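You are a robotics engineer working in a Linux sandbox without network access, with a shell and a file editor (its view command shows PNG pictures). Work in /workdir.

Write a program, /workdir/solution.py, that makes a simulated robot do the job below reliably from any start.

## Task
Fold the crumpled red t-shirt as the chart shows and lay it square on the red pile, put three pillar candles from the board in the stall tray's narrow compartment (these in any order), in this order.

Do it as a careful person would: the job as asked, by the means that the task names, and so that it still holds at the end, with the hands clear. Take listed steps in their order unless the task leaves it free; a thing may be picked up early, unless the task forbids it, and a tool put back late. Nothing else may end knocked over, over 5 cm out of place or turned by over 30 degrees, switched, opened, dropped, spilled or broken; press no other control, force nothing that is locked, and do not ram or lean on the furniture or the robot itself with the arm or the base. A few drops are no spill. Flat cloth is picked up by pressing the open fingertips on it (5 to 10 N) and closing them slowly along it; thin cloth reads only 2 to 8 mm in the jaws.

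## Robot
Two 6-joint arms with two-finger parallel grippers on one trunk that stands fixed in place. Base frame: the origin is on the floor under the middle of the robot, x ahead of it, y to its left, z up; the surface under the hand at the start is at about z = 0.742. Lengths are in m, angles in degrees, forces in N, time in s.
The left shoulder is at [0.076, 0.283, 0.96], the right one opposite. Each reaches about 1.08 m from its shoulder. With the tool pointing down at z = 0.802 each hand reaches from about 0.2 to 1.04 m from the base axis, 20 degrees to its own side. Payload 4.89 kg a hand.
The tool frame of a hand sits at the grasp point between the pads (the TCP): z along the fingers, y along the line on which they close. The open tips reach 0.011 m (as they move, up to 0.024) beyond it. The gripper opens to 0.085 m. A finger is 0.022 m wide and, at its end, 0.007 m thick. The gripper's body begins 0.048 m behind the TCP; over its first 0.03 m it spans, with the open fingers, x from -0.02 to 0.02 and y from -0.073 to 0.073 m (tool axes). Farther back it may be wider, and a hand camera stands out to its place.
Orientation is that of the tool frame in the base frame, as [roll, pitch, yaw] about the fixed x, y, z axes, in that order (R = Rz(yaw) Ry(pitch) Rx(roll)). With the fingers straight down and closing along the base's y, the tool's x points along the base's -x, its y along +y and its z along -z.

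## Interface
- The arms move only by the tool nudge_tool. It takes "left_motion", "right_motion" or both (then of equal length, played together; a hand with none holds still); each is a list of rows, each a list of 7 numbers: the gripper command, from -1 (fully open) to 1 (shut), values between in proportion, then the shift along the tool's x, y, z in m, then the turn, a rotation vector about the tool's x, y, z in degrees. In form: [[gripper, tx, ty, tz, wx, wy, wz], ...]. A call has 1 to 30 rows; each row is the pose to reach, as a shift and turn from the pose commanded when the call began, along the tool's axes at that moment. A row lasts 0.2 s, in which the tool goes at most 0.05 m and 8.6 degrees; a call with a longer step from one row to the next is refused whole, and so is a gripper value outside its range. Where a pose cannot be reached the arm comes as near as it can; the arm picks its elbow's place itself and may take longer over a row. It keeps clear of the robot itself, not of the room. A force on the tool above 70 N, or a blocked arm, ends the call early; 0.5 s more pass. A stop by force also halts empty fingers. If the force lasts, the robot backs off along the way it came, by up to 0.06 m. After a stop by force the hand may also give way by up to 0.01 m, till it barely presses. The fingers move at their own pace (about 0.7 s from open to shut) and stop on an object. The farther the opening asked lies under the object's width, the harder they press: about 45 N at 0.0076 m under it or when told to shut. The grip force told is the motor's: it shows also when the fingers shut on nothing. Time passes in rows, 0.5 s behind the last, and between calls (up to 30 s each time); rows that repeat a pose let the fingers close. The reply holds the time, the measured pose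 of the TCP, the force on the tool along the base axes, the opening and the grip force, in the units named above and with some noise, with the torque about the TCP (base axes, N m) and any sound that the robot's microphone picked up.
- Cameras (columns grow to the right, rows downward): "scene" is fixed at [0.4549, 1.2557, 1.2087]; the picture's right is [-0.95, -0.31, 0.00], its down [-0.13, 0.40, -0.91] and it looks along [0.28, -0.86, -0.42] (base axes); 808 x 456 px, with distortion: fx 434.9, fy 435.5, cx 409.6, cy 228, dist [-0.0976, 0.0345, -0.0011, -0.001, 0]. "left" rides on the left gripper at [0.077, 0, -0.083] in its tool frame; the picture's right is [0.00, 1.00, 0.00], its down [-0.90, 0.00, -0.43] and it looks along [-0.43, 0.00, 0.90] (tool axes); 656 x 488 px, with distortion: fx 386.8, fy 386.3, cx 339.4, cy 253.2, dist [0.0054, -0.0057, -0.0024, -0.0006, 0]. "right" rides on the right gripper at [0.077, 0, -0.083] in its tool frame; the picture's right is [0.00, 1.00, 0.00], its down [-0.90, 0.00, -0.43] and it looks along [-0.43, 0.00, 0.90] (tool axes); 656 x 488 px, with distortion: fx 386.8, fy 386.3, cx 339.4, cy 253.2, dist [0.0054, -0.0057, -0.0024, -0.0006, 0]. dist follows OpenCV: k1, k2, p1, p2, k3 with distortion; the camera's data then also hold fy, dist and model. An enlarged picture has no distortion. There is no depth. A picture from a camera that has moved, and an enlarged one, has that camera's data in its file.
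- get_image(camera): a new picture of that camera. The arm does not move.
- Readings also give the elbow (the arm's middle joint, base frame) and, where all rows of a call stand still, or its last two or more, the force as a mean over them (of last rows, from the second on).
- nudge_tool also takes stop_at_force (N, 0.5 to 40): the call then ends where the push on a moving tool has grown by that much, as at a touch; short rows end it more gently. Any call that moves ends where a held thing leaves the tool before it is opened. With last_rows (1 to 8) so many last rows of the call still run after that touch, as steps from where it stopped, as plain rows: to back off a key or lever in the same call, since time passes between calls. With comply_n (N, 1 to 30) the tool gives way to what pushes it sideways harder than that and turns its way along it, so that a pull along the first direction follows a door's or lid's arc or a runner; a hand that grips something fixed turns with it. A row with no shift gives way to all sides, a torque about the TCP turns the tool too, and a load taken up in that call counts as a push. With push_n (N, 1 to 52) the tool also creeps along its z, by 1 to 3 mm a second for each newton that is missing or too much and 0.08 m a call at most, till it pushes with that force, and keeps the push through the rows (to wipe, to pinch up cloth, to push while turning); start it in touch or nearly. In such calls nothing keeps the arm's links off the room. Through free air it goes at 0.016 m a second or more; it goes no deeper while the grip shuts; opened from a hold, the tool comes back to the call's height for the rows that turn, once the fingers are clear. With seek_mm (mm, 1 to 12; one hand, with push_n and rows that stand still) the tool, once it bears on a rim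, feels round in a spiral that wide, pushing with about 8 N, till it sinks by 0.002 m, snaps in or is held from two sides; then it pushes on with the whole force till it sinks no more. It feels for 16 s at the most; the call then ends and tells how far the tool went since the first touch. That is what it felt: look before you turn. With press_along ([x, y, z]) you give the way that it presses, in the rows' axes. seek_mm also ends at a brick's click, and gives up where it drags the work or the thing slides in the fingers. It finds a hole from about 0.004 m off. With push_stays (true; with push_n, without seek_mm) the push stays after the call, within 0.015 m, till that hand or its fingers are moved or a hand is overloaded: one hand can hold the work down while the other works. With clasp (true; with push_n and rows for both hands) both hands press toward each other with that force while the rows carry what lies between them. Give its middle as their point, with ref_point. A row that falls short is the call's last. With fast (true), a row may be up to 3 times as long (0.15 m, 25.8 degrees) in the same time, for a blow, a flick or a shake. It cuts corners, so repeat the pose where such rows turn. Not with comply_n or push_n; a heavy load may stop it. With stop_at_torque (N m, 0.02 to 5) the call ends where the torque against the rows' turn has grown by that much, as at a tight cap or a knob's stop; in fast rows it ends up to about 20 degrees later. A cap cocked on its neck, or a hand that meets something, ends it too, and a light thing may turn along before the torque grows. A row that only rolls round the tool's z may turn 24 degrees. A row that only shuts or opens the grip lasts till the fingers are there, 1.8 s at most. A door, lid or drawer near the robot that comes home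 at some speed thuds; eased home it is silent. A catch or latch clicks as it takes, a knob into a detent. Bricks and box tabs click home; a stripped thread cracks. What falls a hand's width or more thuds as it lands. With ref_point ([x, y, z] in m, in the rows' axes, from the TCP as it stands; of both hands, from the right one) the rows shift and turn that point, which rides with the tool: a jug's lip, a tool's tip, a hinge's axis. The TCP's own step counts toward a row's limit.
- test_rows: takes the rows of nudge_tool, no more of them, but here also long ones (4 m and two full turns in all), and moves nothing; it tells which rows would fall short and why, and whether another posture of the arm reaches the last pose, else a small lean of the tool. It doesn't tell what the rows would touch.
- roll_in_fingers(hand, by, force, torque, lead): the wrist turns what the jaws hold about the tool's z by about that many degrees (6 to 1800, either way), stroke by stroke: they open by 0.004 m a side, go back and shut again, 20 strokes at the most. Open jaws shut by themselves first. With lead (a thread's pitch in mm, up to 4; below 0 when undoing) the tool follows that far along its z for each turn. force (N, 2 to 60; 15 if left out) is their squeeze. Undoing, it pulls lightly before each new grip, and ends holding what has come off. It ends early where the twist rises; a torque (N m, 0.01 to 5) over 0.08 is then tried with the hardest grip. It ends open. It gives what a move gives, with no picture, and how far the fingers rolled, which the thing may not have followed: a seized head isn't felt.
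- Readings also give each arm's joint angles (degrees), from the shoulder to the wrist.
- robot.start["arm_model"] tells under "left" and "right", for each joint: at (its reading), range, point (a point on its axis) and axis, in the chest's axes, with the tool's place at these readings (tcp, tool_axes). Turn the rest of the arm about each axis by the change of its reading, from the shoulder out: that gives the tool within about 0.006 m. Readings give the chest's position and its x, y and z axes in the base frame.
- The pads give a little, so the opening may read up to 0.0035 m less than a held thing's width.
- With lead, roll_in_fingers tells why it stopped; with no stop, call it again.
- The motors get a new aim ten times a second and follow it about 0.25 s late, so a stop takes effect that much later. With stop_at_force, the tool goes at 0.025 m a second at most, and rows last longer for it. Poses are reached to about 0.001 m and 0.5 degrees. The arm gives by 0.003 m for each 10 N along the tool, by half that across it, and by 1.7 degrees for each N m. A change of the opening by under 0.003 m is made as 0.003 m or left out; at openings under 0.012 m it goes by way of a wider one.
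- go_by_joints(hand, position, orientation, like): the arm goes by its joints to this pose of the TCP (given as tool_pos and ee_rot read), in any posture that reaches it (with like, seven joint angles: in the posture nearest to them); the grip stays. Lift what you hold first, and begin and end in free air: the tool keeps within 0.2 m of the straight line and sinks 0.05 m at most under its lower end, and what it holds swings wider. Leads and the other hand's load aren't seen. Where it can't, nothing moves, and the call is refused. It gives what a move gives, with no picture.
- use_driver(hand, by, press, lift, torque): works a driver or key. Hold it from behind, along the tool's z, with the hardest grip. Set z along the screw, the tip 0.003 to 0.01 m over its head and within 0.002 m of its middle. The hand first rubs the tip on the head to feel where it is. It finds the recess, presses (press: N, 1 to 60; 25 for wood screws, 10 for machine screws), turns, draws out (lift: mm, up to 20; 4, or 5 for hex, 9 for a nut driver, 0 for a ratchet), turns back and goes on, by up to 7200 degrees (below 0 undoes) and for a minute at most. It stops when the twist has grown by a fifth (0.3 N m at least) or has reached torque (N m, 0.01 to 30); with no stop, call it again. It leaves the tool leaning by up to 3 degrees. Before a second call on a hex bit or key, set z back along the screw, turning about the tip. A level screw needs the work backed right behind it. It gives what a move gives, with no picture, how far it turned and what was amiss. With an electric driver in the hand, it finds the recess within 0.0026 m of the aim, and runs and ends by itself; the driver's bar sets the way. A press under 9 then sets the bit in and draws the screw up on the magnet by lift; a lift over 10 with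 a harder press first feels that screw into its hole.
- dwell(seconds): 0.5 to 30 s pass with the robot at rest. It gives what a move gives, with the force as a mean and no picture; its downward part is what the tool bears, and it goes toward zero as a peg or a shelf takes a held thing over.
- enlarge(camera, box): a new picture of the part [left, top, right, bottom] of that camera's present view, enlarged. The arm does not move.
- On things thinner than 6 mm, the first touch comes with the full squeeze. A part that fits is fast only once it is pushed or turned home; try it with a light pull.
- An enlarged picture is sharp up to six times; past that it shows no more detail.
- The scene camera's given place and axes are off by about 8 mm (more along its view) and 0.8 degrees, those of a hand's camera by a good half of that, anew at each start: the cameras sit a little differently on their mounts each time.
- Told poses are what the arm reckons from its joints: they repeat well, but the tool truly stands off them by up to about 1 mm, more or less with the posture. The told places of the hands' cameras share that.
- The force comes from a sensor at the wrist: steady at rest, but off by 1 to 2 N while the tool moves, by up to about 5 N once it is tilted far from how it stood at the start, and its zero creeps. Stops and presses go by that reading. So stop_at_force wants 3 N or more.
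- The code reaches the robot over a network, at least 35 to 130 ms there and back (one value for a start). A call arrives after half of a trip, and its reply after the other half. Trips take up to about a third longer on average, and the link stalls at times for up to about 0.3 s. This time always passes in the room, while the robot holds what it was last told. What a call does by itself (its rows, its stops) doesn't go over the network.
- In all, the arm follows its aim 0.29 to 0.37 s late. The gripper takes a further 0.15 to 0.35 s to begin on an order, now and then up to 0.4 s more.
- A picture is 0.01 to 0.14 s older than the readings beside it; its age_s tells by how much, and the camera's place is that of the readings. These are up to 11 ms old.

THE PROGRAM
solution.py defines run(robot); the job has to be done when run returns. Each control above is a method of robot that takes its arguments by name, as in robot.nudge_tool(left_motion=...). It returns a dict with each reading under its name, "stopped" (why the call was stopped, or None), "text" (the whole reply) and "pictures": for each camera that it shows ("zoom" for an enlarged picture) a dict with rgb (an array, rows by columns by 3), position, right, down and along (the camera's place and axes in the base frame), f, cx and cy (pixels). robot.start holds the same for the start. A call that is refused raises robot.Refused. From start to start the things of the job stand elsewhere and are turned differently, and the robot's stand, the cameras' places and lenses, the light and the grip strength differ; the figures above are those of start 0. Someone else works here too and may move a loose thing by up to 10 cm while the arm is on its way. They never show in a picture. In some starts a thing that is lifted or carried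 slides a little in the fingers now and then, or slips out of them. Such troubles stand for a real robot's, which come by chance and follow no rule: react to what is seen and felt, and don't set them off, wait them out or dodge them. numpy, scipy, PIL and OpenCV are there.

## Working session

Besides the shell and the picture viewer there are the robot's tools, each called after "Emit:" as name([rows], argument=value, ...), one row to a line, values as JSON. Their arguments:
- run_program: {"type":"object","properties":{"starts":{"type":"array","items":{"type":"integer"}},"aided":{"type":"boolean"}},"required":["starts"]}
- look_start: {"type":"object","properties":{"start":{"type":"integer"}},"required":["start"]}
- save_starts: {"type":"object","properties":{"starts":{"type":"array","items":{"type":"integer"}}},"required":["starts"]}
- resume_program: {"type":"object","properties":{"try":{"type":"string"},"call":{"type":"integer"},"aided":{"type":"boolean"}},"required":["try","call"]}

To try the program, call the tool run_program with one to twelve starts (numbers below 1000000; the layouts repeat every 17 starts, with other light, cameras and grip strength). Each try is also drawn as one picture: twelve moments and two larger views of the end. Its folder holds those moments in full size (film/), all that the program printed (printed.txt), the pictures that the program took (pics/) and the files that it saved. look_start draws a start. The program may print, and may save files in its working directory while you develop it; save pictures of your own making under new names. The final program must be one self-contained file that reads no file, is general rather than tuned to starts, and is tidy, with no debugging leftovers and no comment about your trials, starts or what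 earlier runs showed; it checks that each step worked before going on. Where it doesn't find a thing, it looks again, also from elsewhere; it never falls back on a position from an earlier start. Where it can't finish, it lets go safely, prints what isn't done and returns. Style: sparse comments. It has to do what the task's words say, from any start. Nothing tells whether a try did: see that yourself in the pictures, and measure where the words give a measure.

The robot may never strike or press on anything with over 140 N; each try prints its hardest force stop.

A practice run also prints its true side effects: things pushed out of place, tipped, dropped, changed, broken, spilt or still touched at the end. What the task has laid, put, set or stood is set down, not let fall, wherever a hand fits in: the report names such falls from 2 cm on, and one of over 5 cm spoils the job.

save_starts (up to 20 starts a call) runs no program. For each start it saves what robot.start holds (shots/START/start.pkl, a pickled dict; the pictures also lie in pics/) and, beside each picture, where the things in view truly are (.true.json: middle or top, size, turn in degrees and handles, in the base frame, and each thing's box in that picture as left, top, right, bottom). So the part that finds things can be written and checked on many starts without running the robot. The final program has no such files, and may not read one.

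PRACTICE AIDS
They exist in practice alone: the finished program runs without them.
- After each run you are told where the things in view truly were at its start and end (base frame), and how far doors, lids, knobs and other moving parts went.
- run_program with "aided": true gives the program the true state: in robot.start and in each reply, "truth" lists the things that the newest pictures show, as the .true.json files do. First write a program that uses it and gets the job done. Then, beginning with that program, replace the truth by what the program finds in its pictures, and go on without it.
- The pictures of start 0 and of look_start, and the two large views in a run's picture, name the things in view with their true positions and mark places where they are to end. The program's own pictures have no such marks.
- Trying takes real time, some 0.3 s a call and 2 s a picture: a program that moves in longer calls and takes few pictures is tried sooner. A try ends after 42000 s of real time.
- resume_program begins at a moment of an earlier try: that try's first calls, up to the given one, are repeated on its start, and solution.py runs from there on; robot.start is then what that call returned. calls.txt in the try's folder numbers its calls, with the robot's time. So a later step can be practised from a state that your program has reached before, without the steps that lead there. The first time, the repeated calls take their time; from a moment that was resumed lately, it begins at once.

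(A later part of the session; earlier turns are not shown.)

Emit:
run_program(starts=[324,325,326,327,328,329,330,333,334,335,336,339], aided=true)

```text
start 324: the program ran to its end; ended at 352 s after 120 calls; force stops 0; side effects: stall tray was pushed out of place; picture: runs/077_start324/film.png
truly, at the start (base frame, m): red t-shirt middle [0.905, -0.288, 0.769], its own corners (two of the hem, then the upper outer ends) [[0.886, -0.367, 0.747], [0.795, -0.22, 0.748], [0.925, -0.222, 0.747], [0.92, -0.308, 0.747]], the middle of its top edge [0.926, -0.219, 0.748], 19% lying open; pillar candle middle [0.529, -0.227, 0.789], turned 27.0 degrees; stall tray's narrow compartment top [0.476, 0.395, 0.748], turned -85.0 degrees; pillar candle middle [0.562, -0.291, 0.789], turned 27.0 degrees; pillar candle middle [0.595, -0.355, 0.789], turned 27.0 degrees; board middle [0.566, -0.3, 0.747], turned 27.0 degrees; folded red t-shirt middle [0.65, 0.409, 0.779], turned -85.0 degrees; stall tray middle [0.619, 0.407, 0.753], turned -85.0 degrees; folded red t-shirt middle [0.66, 0.415, 0.758], turned -86.0 degrees
truly, at the end (base frame, m): red t-shirt middle [0.594, 0.29, 0.8], its own corners (two of the hem, then the upper outer ends) [[0.712, 0.352, 0.8], [0.719, 0.209, 0.795], [0.632, 0.352, 0.805], [0.633, 0.27, 0.803]], the middle of its top edge [0.701, 0.295, 0.801], 28% lying open; pillar candle middle [0.529, -0.227, 0.789], turned 27.0 degrees; stall tray's narrow compartment top [0.433, 0.29, 0.748], turned -88.0 degrees; pillar candle middle [0.562, -0.291, 0.789], turned 27.0 degrees; pillar candle middle [0.595, -0.355, 0.789], turned 27.0 degrees; folded red t-shirt middle [0.608, 0.296, 0.779], turned -87.0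 degrees; folded red t-shirt middle [0.615, 0.299, 0.758], turned -89.0 degrees; stall tray middle [0.577, 0.295, 0.753], turned -88.0 degrees

start 325: the program ran to its end; ended at 389 s after 125 calls; force stops 0; side effects: stall tray was pushed out of place; picture: runs/077_start325/film.png
truly, at the start (base frame, m): red t-shirt middle [1.002, -0.556, 0.772], its own corners (two of the hem, then the upper outer ends) [[0.974, -0.632, 0.751], [0.901, -0.475, 0.751], [1.03, -0.492, 0.75], [1.014, -0.577, 0.75]], the middle of its top edge [1.031, -0.49, 0.751], 19% lying open; pillar candle middle [0.642, -0.544, 0.792], turned 157.0 degrees; stall tray's narrow compartment top [0.738, 0.235, 0.751], turned -102.0 degrees; pillar candle middle [0.699, -0.412, 0.792], turned 157.0 degrees; pillar candle middle [0.67, -0.478, 0.792], turned 157.0 degrees; board middle [0.674, -0.469, 0.75], turned 157.0 degrees
truly, at the end (base frame, m): red t-shirt middle [0.799, 0.073, 0.805], its own corners (two of the hem, then the upper outer ends) [[0.921, 0.096, 0.801], [0.901, -0.002, 0.797], [0.842, 0.079, 0.805], [0.836, 0.006, 0.807]], the middle of its top edge [0.903, 0.044, 0.808], 26% lying open; pillar candle middle [0.642, -0.544, 0.792], turned 157.0 degrees; stall tray's narrow compartment top [0.64, 0.106, 0.751], turned -102.0 degrees; pillar candle middle [0.699, -0.412, 0.792], turned 157.0 degrees; pillar candle middle [0.67, -0.478, 0.792], turned 157.0 degrees; folded red t-shirt middle [0.811, 0.069, 0.782], turned -101.0 degrees; folded red t-shirt middle [0.818, 0.071, 0.762], turned -103.0 degrees; stall tray middle [0.78, 0.076, 0.756], turned -102.0 degrees

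start 326: the program ran to its end; ended at 366 s after 121 calls; force stops 0; side effects: stall tray was pushed out of place; picture: runs/077_start326/film.png
truly, at the start (base frame, m): red t-shirt middle [0.814, -0.25, 0.769], its own corners (two of the hem, then the upper outer ends) [[0.799, -0.33, 0.748], [0.701, -0.188, 0.748], [0.83, -0.183, 0.748], [0.83, -0.269, 0.747]], the middle of its top edge [0.832, -0.18, 0.748], 19% lying open; pillar candle middle [0.458, -0.192, 0.789], turned 88.0 degrees; stall tray's narrow compartment top [0.419, 0.458, 0.748], turned -89.0 degrees; pillar candle middle [0.53, -0.194, 0.789], turned 88.0 degrees; pillar candle middle [0.386, -0.19, 0.789], turned 88.0 degrees; folded red t-shirt middle [0.594, 0.46, 0.78], turned -89.0 degrees; board middle [0.468, -0.192, 0.747], turned 88.0 degrees; plastic tray middle [0.796, -0.266, 0.761], turned -82.0 degrees; folded red t-shirt middle [0.602, 0.463, 0.759], turned -90.0 degrees; stall tray middle [0.563, 0.46, 0.754], turned -89.0 degrees
truly, at the end (base frame, m): red t-shirt middle [0.557, 0.346, 0.803], its own corners (two of the hem, then the upper outer ends) [[0.672, 0.379, 0.796], [0.67, 0.274, 0.797], [0.61, 0.374, 0.799], [0.591, 0.287, 0.808]], the middle of its top edge [0.667, 0.34, 0.802], 24% lying open; pillar candle middle [0.458, -0.192, 0.789], turned 88.0 degrees; stall tray's narrow compartment top [0.392, 0.36, 0.748], turned -93.0 degrees; pillar candle middle [0.53, -0.194, 0.789], turned 88.0 degrees; pillar candle middle [0.386, -0.19, 0.789], turned 88.0 degrees; folded red t-shirt middle [0.567, 0.351, 0.78], turned -93.0 degrees; folded red t-shirt middle [0.573, 0.35, 0.759], turned -94.0 degrees; stall tray middle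 [0.536, 0.353, 0.754], turned -93.0 degrees

start 327: the program ran to its end; ended at 195 s after 67 calls; force stops 0; side effects: none; picture: runs/077_start327/film.png
truly, at the start (base frame, m): red t-shirt middle [0.774, -0.27, 0.772], its own corners (two of the hem, then the upper outer ends) [[0.757, -0.349, 0.751], [0.664, -0.204, 0.751], [0.793, -0.203, 0.751], [0.789, -0.289, 0.75]], the middle of its top edge [0.794, -0.201, 0.751], 19% lying open; pillar candle middle [0.454, -0.189, 0.792], turned 118.0 degrees; stall tray's narrow compartment top [0.548, 0.491, 0.751], turned -109.0 degrees; pillar candle middle [0.518, -0.155, 0.792], turned 118.0 degrees; pillar candle middle [0.391, -0.223, 0.792], turned 118.0 degrees; board middle [0.463, -0.184, 0.75], turned 118.0 degrees; plastic tray middle [0.756, -0.285, 0.764], turned -84.0 degrees
truly, at the end (base frame, m): red t-shirt middle [0.68, 0.083, 0.753], its own corners (two of the hem, then the upper outer ends) [[0.469, 0.28, 0.747], [0.424, -0.058, 0.758], [0.77, -0.147, 0.758], [0.8, 0.267, 0.768]], the middle of its top edge [0.84, 0.061, 0.748], 78% lying open; pillar candle middle [0.454, -0.189, 0.792], turned 118.0 degrees; stall tray's narrow compartment top [0.548, 0.491, 0.751], turned -109.0 degrees; pillar candle middle [0.518, -0.155, 0.792], turned 118.0 degrees; pillar candle middle [0.391, -0.223, 0.792], turned 118.0 degrees

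start 328: the program ran to its end; ended at 360 s after 121 calls; force stops 0; side effects: stall tray was pushed out of place; picture: runs/077_start328/film.png
truly, at the start (base frame, m): red t-shirt middle [0.652, -0.445, 0.76], its own corners (two of the hem, then the upper outer ends) [[0.585, -0.491, 0.738], [0.616, -0.321, 0.739], [0.711, -0.409, 0.738], [0.65, -0.469, 0.738]], the middle of its top edge [0.714, -0.408, 0.739], 19% lying open; pillar candle middle [0.432, -0.149, 0.78], turned 95.0 degrees; stall tray's narrow compartment top [0.925, 0.451, 0.739], turned -141.0 degrees; pillar candle middle [0.504, -0.143, 0.78], turned 95.0 degrees; pillar candle middle [0.36, -0.155, 0.78], turned 95.0 degrees; plastic tray middle [0.629, -0.443, 0.751], turned -127.0 degrees
truly, at the end (base frame, m): red t-shirt middle [0.836, 0.203, 0.795], its own corners (two of the hem, then the upper outer ends) [[0.958, 0.16, 0.788], [0.895, 0.1, 0.801], [0.875, 0.169, 0.803], [0.855, 0.182, 0.786]], the middle of its top edge [0.902, 0.115, 0.798], 26% lying open; pillar candle middle [0.432, -0.149, 0.78], turned 95.0 degrees; stall tray's narrow compartment top [0.726, 0.327, 0.739], turned -138.0 degrees; pillar candle middle [0.504, -0.143, 0.78], turned 95.0 degrees; pillar candle middle [0.36, -0.155, 0.78], turned 95.0 degrees; folded red t-shirt middle [0.844, 0.197, 0.77], turned -137.0 degrees; folded red t-shirt middle [0.847, 0.191, 0.749], turned -138.0 degrees; stall tray middle [0.823, 0.22, 0.744], turned -138.0 degrees; tealight leaflet middle [0.484, -0.9, 1.246], turned -133.0 degrees

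start 329: the program ran to its end; ended at 383 s after 127 calls; force stops 0; side effects: stall tray was pushed out of place; picture: runs/077_start329/film.png
truly, at the start (base frame, m): red t-shirt middle [0.716, -0.286, 0.77], its own corners (two of the hem, then the upper outer ends) [[0.656, -0.34, 0.748], [0.664, -0.167, 0.748], [0.77, -0.242, 0.748], [0.717, -0.31, 0.748]], the middle of its top edge [0.773, -0.24, 0.749], 19% lying open; pillar candle middle [0.432, -0.126, 0.789], turned -116.0 degrees; stall tray's narrow compartment top [0.789, 0.538, 0.749], turned -130.0 degrees; pillar candle middle [0.368, -0.094, 0.789], turned -116.0 degrees; pillar candle middle [0.497, -0.158, 0.789], turned -116.0 degrees; plastic tray middle [0.693, -0.287, 0.761], turned -119.0 degrees; board middle [0.423, -0.122, 0.747], turned -116.0 degrees
truly, at the end (base frame, m): red t-shirt middle [0.795, 0.334, 0.804], its own corners (two of the hem, then the upper outer ends) [[0.907, 0.293, 0.799], [0.85, 0.22, 0.798], [0.837, 0.304, 0.796], [0.822, 0.267, 0.815]], the middle of its top edge [0.864, 0.25, 0.813], 27% lying open; pillar candle middle [0.432, -0.126, 0.789], turned -116.0 degrees; stall tray's narrow compartment top [0.677, 0.45, 0.749], turned -133.0 degrees; pillar candle middle [0.368, -0.094, 0.789], turned -116.0 degrees; pillar candle middle [0.497, -0.158, 0.789], turned -116.0 degrees; folded red t-shirt middle [0.804, 0.33, 0.78], turned -133.0 degrees; folded red t-shirt middle [0.806, 0.321, 0.759], turned -134.0 degrees; stall tray middle [0.782, 0.352, 0.754], turned -133.0 degrees

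start 330: the program ran to its end; ended at 362 s after 121 calls; force stops 0; side effects: stall tray was pushed out of place; picture: runs/077_start330/film.png
truly, at the start (base frame, m): red t-shirt middle [0.88, -0.308, 0.774], its own corners (two of the hem, then the upper outer ends) [[0.866, -0.387, 0.753], [0.767, -0.246, 0.753], [0.897, -0.24, 0.753], [0.896, -0.326, 0.753]], the middle of its top edge [0.898, -0.238, 0.753], 19% lying open; pillar candle middle [0.56, -0.333, 0.794], turned 42.0 degrees; stall tray's narrow compartment top [0.376, 0.299, 0.754], turned -81.0 degrees; pillar candle middle [0.511, -0.28, 0.794], turned 42.0 degrees; pillar candle middle [0.463, -0.227, 0.794], turned 42.0 degrees; board middle [0.518, -0.288, 0.752], turned 42.0 degrees; folded red t-shirt middle [0.549, 0.326, 0.785], turned -80.0 degrees; folding chart middle [0.992, 0.092, 0.88], turned -81.0 degrees; folded red t-shirt middle [0.556, 0.33, 0.764], turned -82.0 degrees; stall tray middle [0.518, 0.322, 0.759], turned -81.0 degrees
truly, at the end (base frame, m): red t-shirt middle [0.549, 0.265, 0.809], its own corners (two of the hem, then the upper outer ends) [[0.659, 0.365, 0.798], [0.659, 0.222, 0.797], [0.573, 0.32, 0.808], [0.601, 0.251, 0.8]], the middle of its top edge [0.661, 0.277, 0.812], 26% lying open; pillar candle middle [0.56, -0.333, 0.794], turned 42.0 degrees; stall tray's narrow compartment top [0.386, 0.239, 0.754], turned -82.0 degrees; pillar candle middle [0.511, -0.28, 0.794], turned 42.0 degrees; pillar candle middle [0.463, -0.227, 0.794], turned 42.0 degrees; folded red t-shirt middle [0.56, 0.265, 0.785], turned -81.0 degrees; folded red t-shirt middle [0.565, 0.268, 0.764], turned -82.0 degrees; stall tray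 middle [0.529, 0.26, 0.759], turned -82.0 degrees

start 333: the program ran to its end; ended at 386 s after 125 calls; force stops 0; side effects: stall tray was pushed out of place; picture: runs/077_start333/film.png
truly, at the start (base frame, m): red t-shirt middle [0.746, -0.428, 0.772], its own corners (two of the hem, then the upper outer ends) [[0.681, -0.476, 0.751], [0.705, -0.305, 0.751], [0.804, -0.389, 0.75], [0.745, -0.452, 0.75]], the middle of its top edge [0.807, -0.388, 0.751], 19% lying open; pillar candle middle [0.411, -0.237, 0.792], turned 119.0 degrees; stall tray's narrow compartment top [0.831, 0.452, 0.751], turned -140.0 degrees; pillar candle middle [0.537, -0.167, 0.792], turned 119.0 degrees; pillar candle middle [0.474, -0.202, 0.792], turned 119.0 degrees; plastic tray middle [0.723, -0.427, 0.763], turned -125.0 degrees; board middle [0.483, -0.197, 0.75], turned 119.0 degrees
truly, at the end (base frame, m): red t-shirt middle [0.83, 0.228, 0.806], its own corners (two of the hem, then the upper outer ends) [[0.932, 0.17, 0.798], [0.871, 0.105, 0.799], [0.862, 0.212, 0.804], [0.863, 0.158, 0.821]], the middle of its top edge [0.889, 0.133, 0.807], 26% lying open; pillar candle middle [0.411, -0.237, 0.792], turned 119.0 degrees; stall tray's narrow compartment top [0.721, 0.352, 0.751], turned -139.0 degrees; pillar candle middle [0.537, -0.167, 0.792], turned 119.0 degrees; pillar candle middle [0.474, -0.202, 0.792], turned 119.0 degrees; folded red t-shirt middle [0.837, 0.22, 0.782], turned -138.0 degrees; folded red t-shirt middle [0.841, 0.214, 0.761], turned -139.0 degrees; stall tray middle [0.816, 0.244, 0.756], turned -139.0 degrees

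start 334: the program ran to its end; ended at 188 s after 67 calls; force stops 0; side effects: none; picture: runs/077_start334/film.png
truly, at the start (base frame, m): red t-shirt middle [0.82, -0.363, 0.763], its own corners (two of the hem, then the upper outer ends) [[0.768, -0.425, 0.742], [0.753, -0.252, 0.742], [0.868, -0.312, 0.741], [0.825, -0.387, 0.741]], the middle of its top edge [0.87, -0.31, 0.742], 19% lying open; pillar candle middle [0.521, -0.157, 0.783], turned 6.0 degrees; stall tray's narrow compartment top [0.656, 0.408, 0.742], turned -99.0 degrees; pillar candle middle [0.529, -0.228, 0.783], turned 6.0 degrees; pillar candle middle [0.536, -0.3, 0.783], turned 6.0 degrees; plastic tray middle [0.797, -0.367, 0.754], turned -111.0 degrees; board middle [0.53, -0.238, 0.741], turned 6.0 degrees
truly, at the end (base frame, m): red t-shirt middle [0.734, 0.052, 0.743], its own corners (two of the hem, then the upper outer ends) [[0.53, 0.258, 0.746], [0.471, -0.079, 0.738], [0.819, -0.171, 0.754], [0.855, 0.213, 0.741]], the middle of its top edge [0.895, 0.008, 0.75], 79% lying open; pillar candle middle [0.521, -0.157, 0.783], turned 6.0 degrees; stall tray's narrow compartment top [0.656, 0.408, 0.742], turned -99.0 degrees; pillar candle middle [0.529, -0.228, 0.783], turned 6.0 degrees; pillar candle middle [0.536, -0.3, 0.783], turned 6.0 degrees

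start 335: the program ran to its end; ended at 372 s after 124 calls; force stops 0; side effects: none; picture: runs/077_start335/film.png
truly, at the start (base frame, m): red t-shirt middle [0.734, -0.347, 0.763], its own corners (two of the hem, then the upper outer ends) [[0.695, -0.417, 0.742], [0.648, -0.251, 0.742], [0.772, -0.288, 0.741], [0.743, -0.37, 0.741]], the middle of its top edge [0.774, -0.286, 0.742], 19% lying open; pillar candle middle [0.435, -0.251, 0.783], turned 76.0 degrees; stall tray's narrow compartment top [0.469, 0.496, 0.742], turned -106.0 degrees; pillar candle middle [0.365, -0.233, 0.783], turned 76.0 degrees; pillar candle middle [0.296, -0.216, 0.783], turned 76.0 degrees; board middle [0.375, -0.235, 0.741], turned 76.0 degrees; plastic tray middle [0.713, -0.356, 0.754], turned -101.0 degrees
truly, at the end (base frame, m): red t-shirt middle [0.625, 0.449, 0.797], its own corners (two of the hem, then the upper outer ends) [[0.749, 0.471, 0.786], [0.726, 0.383, 0.79], [0.68, 0.426, 0.807], [0.662, 0.414, 0.798]], the middle of its top edge [0.728, 0.405, 0.794], 26% lying open; pillar candle middle [0.435, -0.251, 0.783], turned 76.0 degrees; stall tray's narrow compartment top [0.469, 0.496, 0.742], turned -106.0 degrees; pillar candle middle [0.365, -0.233, 0.783], turned 76.0 degrees; pillar candle middle [0.296, -0.216, 0.783], turned 76.0 degrees; folded red t-shirt middle [0.637, 0.449, 0.773], turned -105.0 degrees; folded red t-shirt middle [0.643, 0.445, 0.753], turned -106.0 degrees; stall tray middle [0.607, 0.458, 0.747], turned -106.0 degrees

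start 336: the program ran to its end; ended at 383 s after 125 calls; force stops 0; side effects: stall tray was pushed out of place; picture: runs/077_start336/film.png
truly, at the start (base frame, m): red t-shirt middle [0.799, -0.321, 0.774], its own corners (two of the hem, then the upper outer ends) [[0.776, -0.399, 0.752], [0.693, -0.248, 0.752], [0.822, -0.256, 0.752], [0.813, -0.341, 0.752]], the middle of its top edge [0.823, -0.253, 0.753], 19% lying open; pillar candle middle [0.506, -0.338, 0.793], turned 178.0 degrees; stall tray's narrow compartment top [0.41, 0.364, 0.753], turned -70.0 degrees; pillar candle middle [0.509, -0.266, 0.793], turned 178.0 degrees; pillar candle middle [0.512, -0.194, 0.793], turned 178.0 degrees; board middle [0.51, -0.256, 0.751], turned 178.0 degrees; plastic tray middle [0.78, -0.335, 0.765], turned -88.0 degrees
truly, at the end (base frame, m): red t-shirt middle [0.56, 0.306, 0.808], its own corners (two of the hem, then the upper outer ends) [[0.663, 0.363, 0.803], [0.681, 0.28, 0.805], [0.596, 0.36, 0.808], [0.614, 0.269, 0.806]], the middle of its top edge [0.666, 0.314, 0.811], 25% lying open; pillar candle middle [0.506, -0.338, 0.793], turned 178.0 degrees; stall tray's narrow compartment top [0.398, 0.277, 0.753], turned -80.0 degrees; pillar candle middle [0.509, -0.266, 0.793], turned 178.0 degrees; pillar candle middle [0.512, -0.194, 0.793], turned 178.0 degrees; folded red t-shirt middle [0.571, 0.306, 0.784], turned -79.0 degrees; folded red t-shirt middle [0.58, 0.316, 0.763], turned -81.0 degrees; stall tray middle [0.54, 0.301, 0.758], turned -80.0 degrees

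start 339: the program ran to its end; ended at 367 s after 121 calls; force stops 0; side effects: stall tray was pushed out of place; picture: runs/077_start339/film.png
truly, at the start (base frame, m): red t-shirt middle [0.899, -0.335, 0.763], its own corners (two of the hem, then the upper outer ends) [[0.882, -0.414, 0.742], [0.788, -0.269, 0.742], [0.918, -0.268, 0.742], [0.915, -0.354, 0.742]], the middle of its top edge [0.919, -0.265, 0.742], 19% lying open; pillar candle middle [0.599, -0.455, 0.783], turned 7.0 degrees; stall tray's narrow compartment top [0.336, 0.35, 0.743], turned -70.0 degrees; pillar candle middle [0.59, -0.384, 0.783], turned 7.0 degrees; pillar candle middle [0.581, -0.312, 0.783], turned 7.0 degrees; board middle [0.592, -0.394, 0.741], turned 7.0 degrees
truly, at the end (base frame, m): red t-shirt middle [0.556, 0.289, 0.797], its own corners (two of the hem, then the upper outer ends) [[0.654, 0.366, 0.789], [0.674, 0.285, 0.794], [0.609, 0.323, 0.81], [0.604, 0.288, 0.792]], the middle of its top edge [0.663, 0.31, 0.799], 26% lying open; pillar candle middle [0.599, -0.455, 0.783], turned 7.0 degrees; stall tray's narrow compartment top [0.394, 0.257, 0.743], turned -78.0 degrees; pillar candle middle [0.59, -0.384, 0.783], turned 7.0 degrees; pillar candle middle [0.581, -0.312, 0.783], turned 7.0 degrees; folded red t-shirt middle [0.565, 0.294, 0.774], turned -77.0 degrees; folded red t-shirt middle [0.571, 0.296, 0.753], turned -78.0 degrees; stall tray middle [0.535, 0.288, 0.748], turned -78.0 degrees
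```

```bash
cd /workdir; ls runs | tail -15; grep -H MEAS runs/077_*/log.txt | cut -c1-220
```

```text
076_start309
076_start310
076_start311
077_start324
077_start325
077_start326
077_start327
077_start328
077_start329
077_start330
077_start333
077_start334
077_start335
077_start336
077_start339
runs/077_start324/log.txt:MEAS laid body [235 208] ext [247 221] at [-8 -4] out far 10 sides [6 7] hem [115 119] high 33
runs/077_start324/log.txt:MEAS side body [235 207] ext [245 218] at [-8 -5] out far 9 sides [4 7] hem [115 119] high 35
runs/077_start324/log.txt:MEAS far112 body [234 208] ext [240 219] at [-8 -5] out far 4 sides [5 7] hem [113 115] high 35
runs/077_start324/log.txt:MEAS top body [234 210] ext [241 221] at [-9 -4] out far 4 sides [5 6] hem [113 115] high 33
runs/077_start324/log.txt:MEAS far100 body [232 210] ext [239 222] at [-10  -4] out far 4 sides [6 6] hem [105 111] high 33
runs/077_start324/log.txt:MEAS top2 body [232 210] ext [239 222] at [-9 -4] out far 4 sides [6 6] hem [107 111] high 32
runs/077_start325/log.txt:MEAS laid body [236 204] ext [253 216] at [-5  3] out far 14 sides [4 8] hem [116 131] high 37
runs/077_start325/log.txt:MEAS far112 body [232 204] ext [242 216] at [-7  3] out far 8 sides [5 7] hem [110 116] high 37
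runs/077_start325/log.txt:MEAS side body [234 197] ext [246 203] at [-7  2] out far 10 sides [3 3] hem [113 120] high 38
runs/077_start325/log.txt:MEAS top body [236 201] ext [246 210] at [-7  3] out far 9 sides [3 6] hem [114 123] high 34
runs/077_start325/log.txt:MEAS far100 body [228 203] ext [235 214] at [-11   3] out far 5 sides [4 8] hem [103 106] high 36
runs/077_start325/log.txt:MEAS top2 body [229 203] ext [238 214] at [-10   3] out far 7 sides [3 7] hem [105 108] high 33
runs/077_start326/log.txt:MEAS laid body [234 196] ext [259 210] at [-6 -3] out far 24 sides [5 9] hem [107 135] high 46
runs/077_start326/log.txt:MEAS side body [234 194] ext [257 207] at [-5 -2] out far 22 sides [6 7] hem [108 134] high 47
runs/077_start326/log.txt:MEAS far112 body [232 195] ext [243 207] at [-7 -3] out far 10 sides [5 8] hem [107 123] high 47
runs/077_start326/log.txt:MEAS top body [232 196] ext [244 208] at [-6 -3] out far 10 sides [4 8] hem [107 126] high 40
runs/077_start326/log.txt:MEAS far100 body [229 197] ext [235 210] at [-8 -3] out far 5 sides [6 7] hem [103 108] high 43
runs/077_start326/log.txt:MEAS top2 body [229 197] ext [235 210] at [-7 -3] out far 5 sides [6 8] hem [104 109] high 40
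runs/077_start328/log.txt:MEAS laid body [238 202] ext [256 218] at [-3  1] out far 16 sides [12  5] hem [122 113] high 41
runs/077_start328/log.txt:MEAS side body [238 196] ext [257 208] at [-3 -1] out far 16 sides [10  3] hem [123 113] high 43
runs/077_start328/log.txt:MEAS far112 body [230 197] ext [246 209] at [-7  0] out far 13 sides [8 4] hem [107 112] high 43
runs/077_start328/log.txt:MEAS top body [231 201] ext [248 214] at [-8 -1] out far 15 sides [9 5] hem [114 112] high 42
runs/077_start328/log.txt:MEAS far100 body [227 201] ext [240 215] at [-10   0] out far 10 sides [8 6] hem [106 111] high 42
runs/077_start328/log.txt:MEAS top2 body [227 201] ext [239 216] at [-9  0] out far 9 sides [8 7] hem [107 111] high 41
runs/077_start329/log.txt:MEAS laid body [238 203] ext [255 217] at [-5 -3] out far 11 sides [ 4 11] hem [116 121] high 37
runs/077_start329/log.txt:MEAS far112 body [235 203] ext [249 218] at [-6 -3] out far 8 sides [ 5 10] hem [112 115] high 37
runs/077_start329/log.txt:MEAS side body [235 201] ext [249 215] at [-7 -4] out far 9 sides [5 9] hem [113 115] high 38
runs/077_start329/log.txt:MEAS top body [236 202] ext [252 219] at [-6 -5] out far 9 sides [ 6 11] hem [113 118] high 35
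runs/077_start329/log.txt:MEAS far100 body [231 202] ext [246 219] at [-9 -5] out far 9 sides [ 6 10] hem [ 98 108] high 36
runs/077_start329/log.txt:MEAS top2 body [231 203] ext [247 220] at [-8 -5] out far 9 sides [ 7 11] hem [102 112] high 35
runs/077_start330/log.txt:MEAS laid body [232 202] ext [249 218] at [-5  3] out far 12 sides [9 8] hem [119 127] high 34
runs/077_start330/log.txt:MEAS side body [233 196] ext [246 203] at [-4  2] out far 10 sides [4 2] hem [120 125] high 37
runs/077_start330/log.txt:MEAS far112 body [231 198] ext [240 207] at [-6  2] out far 7 sides [6 3] hem [114 111] high 37
runs/077_start330/log.txt:MEAS top body [231 200] ext [241 210] at [-5  3] out far 7 sides [5 5] hem [116 115] high 34
runs/077_start330/log.txt:MEAS far100 body [228 200] ext [235 212] at [-7  3] out far 5 sides [8 4] hem [114  94] high 36
runs/077_start330/log.txt:MEAS top2 body [229 200] ext [235 212] at [-7  3] out far 5 sides [7 5] hem [114  95] high 34
runs/077_start333/log.txt:MEAS laid body [237 200] ext [252 210] at [-4  1] out far 12 sides [7 3] hem [114 125] high 37
runs/077_start333/log.txt:MEAS far112 body [231 201] ext [245 212] at [-8  1] out far 11 sides [7 4] hem [111 117] high 37
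runs/077_start333/log.txt:MEAS side body [233 197] ext [245 204] at [-6  1] out far 9 sides [4 3] hem [112 119] high 38
runs/077_start333/log.txt:MEAS top body [234 199] ext [247 205] at [-7  1] out far 10 sides [4 3] hem [112 123] high 37
runs/077_start333/log.txt:MEAS far100 body [227 201] ext [237 209] at [-10   2] out far 6 sides [4 4] hem [103 112] high 37
runs/077_start333/log.txt:MEAS top2 body [228 201] ext [239 209] at [-10   1] out far 7 sides [4 5] hem [104 114] high 37
runs/077_start335/log.txt:MEAS laid body [233 197] ext [244 217] at [-9 -3] out far 9 sides [12  8] hem [119 110] high 39
runs/077_start335/log.txt:MEAS far112 body [231 197] ext [239 216] at [-10  -3] out far 6 sides [12  7] hem [116 110] high 39
runs/077_start335/log.txt:MEAS side body [232 193] ext [239 205] at [-9 -3] out far 6 sides [9 3] hem [118 110] high 40
runs/077_start335/log.txt:MEAS top body [231 195] ext [239 212] at [-9 -3] out far 7 sides [11  6] hem [118 110] high 39
runs/077_start335/log.txt:MEAS far100 body [230 196] ext [238 214] at [-10  -3] out far 6 sides [11  8] hem [104 105] high 39
runs/077_start335/log.txt:MEAS top2 body [230 196] ext [238 215] at [-10  -3] out far 6 sides [12  8] hem [104 107] high 38
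runs/077_start336/log.txt:MEAS laid body [233 195] ext [252 215] at [-5 -1] out far 17 sides [ 8 12] hem [111 131] high 38
runs/077_start336/log.txt:MEAS side body [232 191] ext [253 206] at [-5  0] out far 19 sides [7 9] hem [110 133] high 38
runs/077_start336/log.txt:MEAS far112 body [229 191] ext [240 209] at [-6 -1] out far 9 sides [ 8 10] hem [108 115] high 38
runs/077_start336/log.txt:MEAS top body [230 193] ext [240 209] at [-6  0] out far 9 sides [7 9] hem [108 117] high 33
runs/077_start336/log.txt:MEAS far100 body [227 195] ext [235 212] at [-8  1] out far 5 sides [8 9] hem [101 104] high 43
runs/077_start336/log.txt:MEAS top2 body [227 195] ext [235 212] at [-8  1] out far 6 sides [8 9] hem [101 105] high 36
runs/077_start339/log.txt:MEAS laid body [236 205] ext [252 220] at [-5  2] out far 10 sides [6 9] hem [116 119] high 34
runs/077_start339/log.txt:MEAS far112 body [232 206] ext [243 221] at [-7  2] out far 6 sides [7 8] hem [113 114] high 33
runs/077_start339/log.txt:MEAS side body [233 199] ext [246 209] at [-7  0] out far 8 sides [4 6] hem [116 114] high 36
runs/077_start339/log.txt:MEAS top body [233 203] ext [246 216] at [-6  0] out far 9 sides [6 7] hem [116 114] high 33
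runs/077_start339/log.txt:MEAS far100 body [229 205] ext [240 218] at [-9  1] out far 6 sides [6 7] hem [103 106] high 33
runs/077_start339/log.txt:MEAS top2 body [230 205] ext [241 219] at [-8  1] out far 6 sides [6 8] hem [104 107] high 33
```

```bash
cd /workdir; cat /tmp/exp.py; cat src/85_stacking.py; ls src; wc -l src/*
```

```text
_where=Spy.where
def _w(s):
    if time.time()-s.t0>REAL: raise RuntimeError('time is up')
    f = sys._getframe(2); out = []
    while f and f.f_code.co_name != 'run':
        if f.f_code.co_name[0] != '<': out.append(f.f_code.co_name)
        f = f.f_back
    return [o for o in out[::-1] if o not in ('move', 'picture', 'look', 'attempt', 'traced','main')]
Spy.where=_w
REAL=4500
def meas(s,tag):
    pile=s.bench.stall.pile.place; v=s.overlook(pile.xy,.45,[(0,0)])[0]; g=Grid(pile,.16,.15,.001); pts=at_height(g.xy,s.bench.z+PILE_TOP+.016)
    im=cv2.remap(v.rgb,v.project(pts).astype(np.float32),None,cv2.INTER_CUBIC); red=v.colours(pts).red
    o=g.outline(ndimage.binary_fill_holes(blob(tidy(red,2),red))); e=fit_box(o,pile.heading); a,l=e.place.local(o); r=lambda x:np.round(1000*np.array(x)).astype(int)
    q=g.index(pile.point(np.array([-.122,.122]),np.array([-.105,.105]))).astype(int); cv2.rectangle(im,(q[1,0],q[0,0]),(q[1,1],q[0,1]),(0,255,0),1)
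    SPY.save('top '+tag,rgb=im[::-1,::-1].copy()); t=SPY.truth['red t-shirt']
    print('MEAS',tag,'body',r([2*e.ahead,2*e.left]),'ext',r([np.ptp(a),np.ptp(l)]),'at',r(pile.local(e.place.xy)),'out far',r(a.max()-e.ahead),'sides',r([l.max()-e.left,-l.min()-e.left]),'hem',r(pile.local(np.array(t['own_corners'][:2]))[0]),'high',r(t['top_z']-s.bench.z-PILE_TOP))
def pat(s,way,opening):
    pile=s.bench.stall.pile.place
    above,*legs=s.route([s.pair(pile.shifted(0,sum(x)),a,h,PILE_TOP+z) for a,h,z,*x in way],twists=[0])
    s.travel(above[-1],opening); s.follow(*([levelled(p,opening) for p in leg] for leg in legs),speed=.06)
def far(to): return [(a,.058,z,x) for x in(-.011,.011) for a,z in [(.148,.06),(.148,.002),(to,.002),(.145,.004)][x>0:]]+[(.145,.058,.06,.011)]
def square_up(s):
    meas(s,'laid')
    if SPY.k%2:
        pat(s,far(.112),0); meas(s,'far112'); pat(s,SIDE_PAT,.05); meas(s,'side')
    else:
        pat(s,SIDE_PAT,.05); meas(s,'side'); pat(s,far(.112),0); meas(s,'far112')
    pat(s,TOP_PATS,.05); meas(s,'top')
    pat(s,far(.1),0); meas(s,'far100'); pat(s,TOP_PATS[:3],.05); meas(s,'top2')
    raise RuntimeError('done')
Job.square_up=square_up
def main(robot):
    job=Job(robot); job.attempt(job.survey,2); LIMIT[0]=1; COUNT.update(unfurl=1); job.attempt(job.place_shirt,12)


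# ---------------------------------------------------------------- onto the pile

# Ahead of the packet's middle, height and lean of the hands that lay it down and leave it.
LAYING = [(0.143, 0.3, 0), (0.143, 0.22, 0), (0.06, 0.195, 0), (-0.01, 0.13, 15), (-0.08, 0.054, 30),
          (-0.105, 0.018, 35), (-0.13, 0.038, 35), (-0.136, 0.13, 25)]
TOE_IN = 10  # keeps the hanging sides from splaying
# Ahead, to either side and height of the hands that pat its sides in and its top flat.
SIDE_PAT = [(0.068, 0.14, 0.07), (0.068, 0.14, 0.007), (0.068, 0.087, 0.008),
            (0.068, 0.135, 0.009), (0.068, 0.135, 0.06)]
TOP_PATS = [(ahead, 0.068, height) for ahead in (0.07, 0, -0.08) for height in (0.06, 0.01, 0.06)]


class Stacker(Folder):
    def __init__(self, robot):
        super().__init__(robot)
        self.home, self.leeway = None, 0.0

    def slide_tray(self, goal, beside=None):
        def station(hand, place, height):
            return Station({hand: at_height(place.point(NEAR_RIM), self.bench.z + height)},
                           place.heading + 90, pinch=True)

        for _ in range(3):
            self.see_stall(beside)
            tray, pile = self.bench.stall
            if length(tray.xy - goal.xy) < 0.012 and abs(wrap(tray.heading - goal.heading)) < 4:
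                return
            above, down, slide, up = self.route(*([
                station(hand, *spot) for spot in ((tray, 0.07), (tray, 0.011), (goal, 0.011), (goal, 0.1))]
                for hand in HANDS), twists=[0], stiffness=RIGID)
            self.travel(self.alone(above[-1]), 0.04)
            self.grasp(down, 0, RIM_WIDTH)
            self.follow(slide, speed=0.1)
            self.bench.update(stall=Stall(goal, pile._replace(place=carried_along(pile.place, tray, goal))))
            self.release(0.035, up)
        raise Setback('the tray did not follow')

    def return_tray(self):
        if self.home:
            self.slide_tray(self.home)
            self.home = None

    def carry(self, start, goal, surface):
        """Lift the shirt at its waist, so that the hem hangs behind the collar, and lay it down collar first."""
        over = goal.shifted(LAYING[0][0])
        stations = [self.pair(start, 0, WAIST_GRIP, 0.07), self.pair(start, 0, WAIST_GRIP, 0.004, pinch=True)]
        way = map(Place, np.linspace(start.xy, over.xy, 3, False), np.linspace(start.heading, over.heading, 3, False))
        stations += [self.pair(place, 0, WAIST_GRIP, 0.35) for place in way]
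        stations += [self.pair(goal, ahead, WAIST_GRIP, surface + height, lean) for ahead, height, lean in LAYING]
        stations[3:] = [station._replace(toe_in=TOE_IN) for station in stations[3:]]
        above, down, lift, *lay, clear, up = self.route(stations, twists=(0, -15, 15), stiffness=(0.04, 0))
        self.pinch(above, down, 0.046)
        self.follow(lift, speed=0.15)
        self.check_hold()
        self.follow(*lay[:3], speed=0.15)
        self.bench.shirt = goal.xy
        self.follow(*lay[3:], speed=0.05)
        self.release(0.02, clear, up)

    def stack(self, strip):
        box, waist = strip_box(strip), strip.shifted(WAIST)
        self.see_stall(box)
        plan = plan_handover(self.bench, box, 0)
        if plan.rest:
            self.carry(waist.shifted(-0.008), plan.rest, 0)
            box, fault = Cloth(self.overlook(plan.rest.xy, 0.5, [(0, 0)]), self.bench).packet(plan.rest.heading)
            if fault > self.leeway + 0.012:
                self.open_packet(box.place, 0)
                raise Setback('the folded shirt is not neat')
            waist = box.place.shifted(0.02 - box.ahead)
            plan = plan_handover(self.bench, box, 0.02 - box.ahead, HANDOVERS[:2])
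        if plan.tray:
            self.home = self.home or self.bench.stall.tray
            self.attempt(lambda: self.slide_tray(plan.tray, box), 3)
        self.carry(waist, self.bench.stall.pile.place, PILE_TOP)
        if not self.attempt(self.square_up, 2):
            self.leeway += 0.002
            raise Setback('the folded shirt is not neat and square on the pile')

    def square_up(self):
        """Pat the folded shirt into shape; tell whether it lies neat and square on the pile."""
        above, *legs = self.route([self.pair(self.bench.stall.pile.place, ahead, half_span, PILE_TOP + height)
                                   for ahead, half_span, height in SIDE_PAT + TOP_PATS], twists=[0])
        self.travel(above[-1], 0.05)
        self.follow(*([levelled(poses, 0.05) for poses in leg] for leg in legs), speed=0.06)
        cloth, pile = Cloth([self.see_stall()], self.bench, on_pile=True), self.bench.stall.pile.place
        (packet, _, _), fault = cloth.packet(pile.heading)
        askew = max(map(abs, pile.local(packet.xy))) + PACKET * abs(np.radians(packet.heading - pile.heading))
        return max(fault, askew - 0.018) < self.leeway

    def open_packet(self, packet, surface):
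        """Lift the folded shirt by a corner of its waist, so that it falls open, and lay it aside."""
        above, down = self.route(*([
            Station({hand: at_height(packet.point(-0.08, 0.045 * side), self.bench.z + surface + z)},
                    packet.heading + 90, pinch=True) for z in (0.07, 0.005)]
            for hand in HANDS for side in (1, -1)))
        self.pinch(above, down, 0.035, feel=True)
        self.hangs_short = True
        self.lay_aside(*self.holding)
        self.let_go()

    def place_shirt(self):
        on_pile = self.bench.off_tray(self.bench.shirt) < 0
        self.return_tray()
        self.check_time()
        if on_pile:
            self.open_packet(self.bench.stall.pile.place, PILE_TOP)
        self.stack(self.fold_sides())

    def let_go(self):
        """Set down what is held, open the hands and raise them."""
        arms, bench = self.arms, self.bench
        for hand in sorted(self.holding, key=arms.grips):
            with contextlib.suppress(Setback, self.robot.Refused):
                height = arms.pose(hand).tip[2] - bench.z
                if arms.grips(hand) and arms.opening[hand]:
                    arms.move([hand], Step([moved(arms.poses([hand]), -height * UP)]), stop_at_force=5)
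                elif arms.grips(hand) and len(self.holding) == 1 and height > 0.1:
                    self.lay_aside(hand)
            self.holding.remove(hand)
            with contextlib.suppress(Setback, self.robot.Refused):
                rise = max(bench.z + 0.16 - arms.pose(hand).tip[2], 0) * UP
                arms.move([hand], Step(opening=min(arms.width(hand) + 0.025, FULL_OPEN)),
                          Step([moved(arms.poses([hand]), rise)]))

    def attempt(self, step, tries):
        for left in reversed(range(tries)):
            try:
                return step()
            except (Setback, self.robot.Refused):
                self.let_go()
                if not left:
                    raise
10_geometry.py
20_views.py
30_arms.py
40_scene.py
45_shirt.py
50_layout.py
60_routes.py
70_worker.py
80_folding.py
85_stacking.py
90_candles.py
  174 src/10_geometry.py
  119 src/20_views.py
   79 src/30_arms.py
  206 src/40_scene.py
  178 src/45_shirt.py
  230 src/50_layout.py
  119 src/60_routes.py
  120 src/70_worker.py
  281 src/80_folding.py
  135 src/85_stacking.py
  145 src/90_candles.py
 1786 total
```

```bash
cd /workdir; ASP=1 python3 dev/sheet.py 077 6 250 '^top ' ; python3 -c "
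from PIL import Image; print(Image.open('/tmp/a.png').size)"; cat src/45_shirt.py | sed -n 100,178p
```

```text
(1500, 2500)
            shirt = self.flat(near, tucked, untidy)
            if shirt and all(self.neat(shirt, side, side in tucked) for side in (1, -1) if side not in untidy):
                return shirt, untidy
        return None, []

    def creases(self, box, blurs, share):
        """The shading between two blurs that this share of the plain cloth stays under."""
        grid = Grid(*box, 0.002)
        colours = max((view.colours(at_height(grid.xy, self.z)) for view in self.views), key=lambda c: c.shown.sum())
        shade, plain = np.log(colours.light) + colours.warm, grid.depth(colours.red) > 0.007
        fine, coarse = (ndimage.gaussian_filter(shade * plain, blur) / ndimage.gaussian_filter(plain + 1e-6, blur)
                        for blur in blurs)
        return np.quantile(abs(fine - coarse)[plain], share) if plain.any() else np.inf

    def print_place(self, shirt):
        ahead, left = shirt.local(self.printed)
        points = self.printed[(abs(ahead - PRINT) < 0.1) & (abs(left) < 0.08)]
        if len(points) * self.grid.cell ** 2 < 0.001:
            return None
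        middle = Place(points.mean(0), shirt.heading)
        ahead, left = middle.local(points)
        flame, text = ahead > ahead.max() - 0.035, ahead < ahead.min() + 0.022
        aside = left[flame].mean() - np.quantile(left[text], [0.02, 0.98]).mean()
        return middle.shifted(0, 0, np.degrees(np.arctan2(aside, ahead[flame].mean() - ahead[text].mean())))

    def packet(self, heading):
        """The box around the folded shirt, and by how much it misses being neat."""
        edges = fit_box(self.outline, heading)
        low, high = np.quantile(edges.place.local(self.outline), [0, 1], 1)
        box = Box(edges.place.shifted(*(high + low) / 2), *(high - low) / 2)
        printed = self.print_place(box.place.shifted(box.ahead))
        if not printed or abs(printed.heading - box.place.heading) > 12:
            raise Setback('the print is not on top')
        ahead, left = box.place.local(printed.xy)
        ridges = self.creases(Box(box.place, 0.09, 0.072), [(7, 1), (7, 3)], 0.995)
        return box, max(outside(edges, self.outline).max() - 0.016, (ridges - 0.045) / 3,
                        abs(2 * box.left - 0.207) - 0.022, abs(2 * box.ahead - 0.248) - 0.018,
                        abs(left) - 0.014, abs(ahead + 0.055) - 0.02)

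    def collar(self, expected=None):
        """Two corners of the outline with a hollow between them and a shoulder to either side."""
        line = ndimage.gaussian_filter1d(self.outline, 1.0, 0, mode='wrap')
        arc = np.cumsum(length(line - np.roll(line, 1, 0)))

        def at(s):
            return np.stack([np.interp(s, arc, part, period=arc[-1]) for part in line.T], -1)

        middle, half = (part.reshape(-1, 1) for part in np.meshgrid(arc, np.arange(0.05, 0.072, 0.002)))
        sides = np.array([SIDE[hand] for hand in HANDS])
        ends = middle + half * sides
        tips, shoulders = at(ends), at(ends + 0.095 * sides)
        across = tips[:, :1] - tips[:, 1:]
        place = Place(tips.mean(1, keepdims=True), bearing(across) - 90)
        turns = wrap(bearing(at(ends + 0.015) - tips) - bearing(tips - at(ends - 0.015)))
        drop, width = place.local(shoulders)
        misfit = (np.hstack([(length(across) - 0.112) / 0.01, (place.local(at(middle))[0] + 0.02) / 0.009,
                             np.minimum(turns - 70, 0) / 14, (drop + 0.04) / 0.025,
                             (width * sides - 0.14) / 0.012]) ** 2).sum(1)
        if expected:
            off = np.hstack([length(place.xy - expected.xy) / 0.05, wrap(place.heading - expected.heading) / 15])
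            misfit += np.minimum(dot(off, off) - 11, 0)
        best = misfit.argmin()
        if misfit[best] > 9:
            return None
        place = Place(place.xy[best, 0], wrap(place.heading[best, 0]))
        # A grip moves toward the collar to keep on the cloth and off other things.
        inward = np.linspace(0, 0.06, 5)[:, None]
        grips = at(ends[best] + (0.095 - inward) * sides) - 0.024 * toward(place.heading + 10 * sides)
        fit = (np.minimum(self.bench.clear(grips), self.bench.inside(grips)) > 0.024) & (self.depth(grips) > 0.006)
        spots = SHOULDER + inward[fit.argmax(0)] * toward(-67)
        return Collar(place, grips[fit.argmax(0), [0, 1]] if fit.any(0).all() else None, spots * [(1, 1), (1, -1)])

    def corners(self):
        """For each point of the outline, the way into the cloth and how blunt it is there."""
        cells = self.grid.xy[::2, ::2][self.mask[::2, ::2]]
        distances = length(self.outline[:, None] - cells)
        near = distances < 0.045
        blunt = near.sum(1) / 800 + (distances < 0.12).sum(1) / 5000
        return unit(near @ cells / near.sum(1)[:, None] - self.outline), blunt
```

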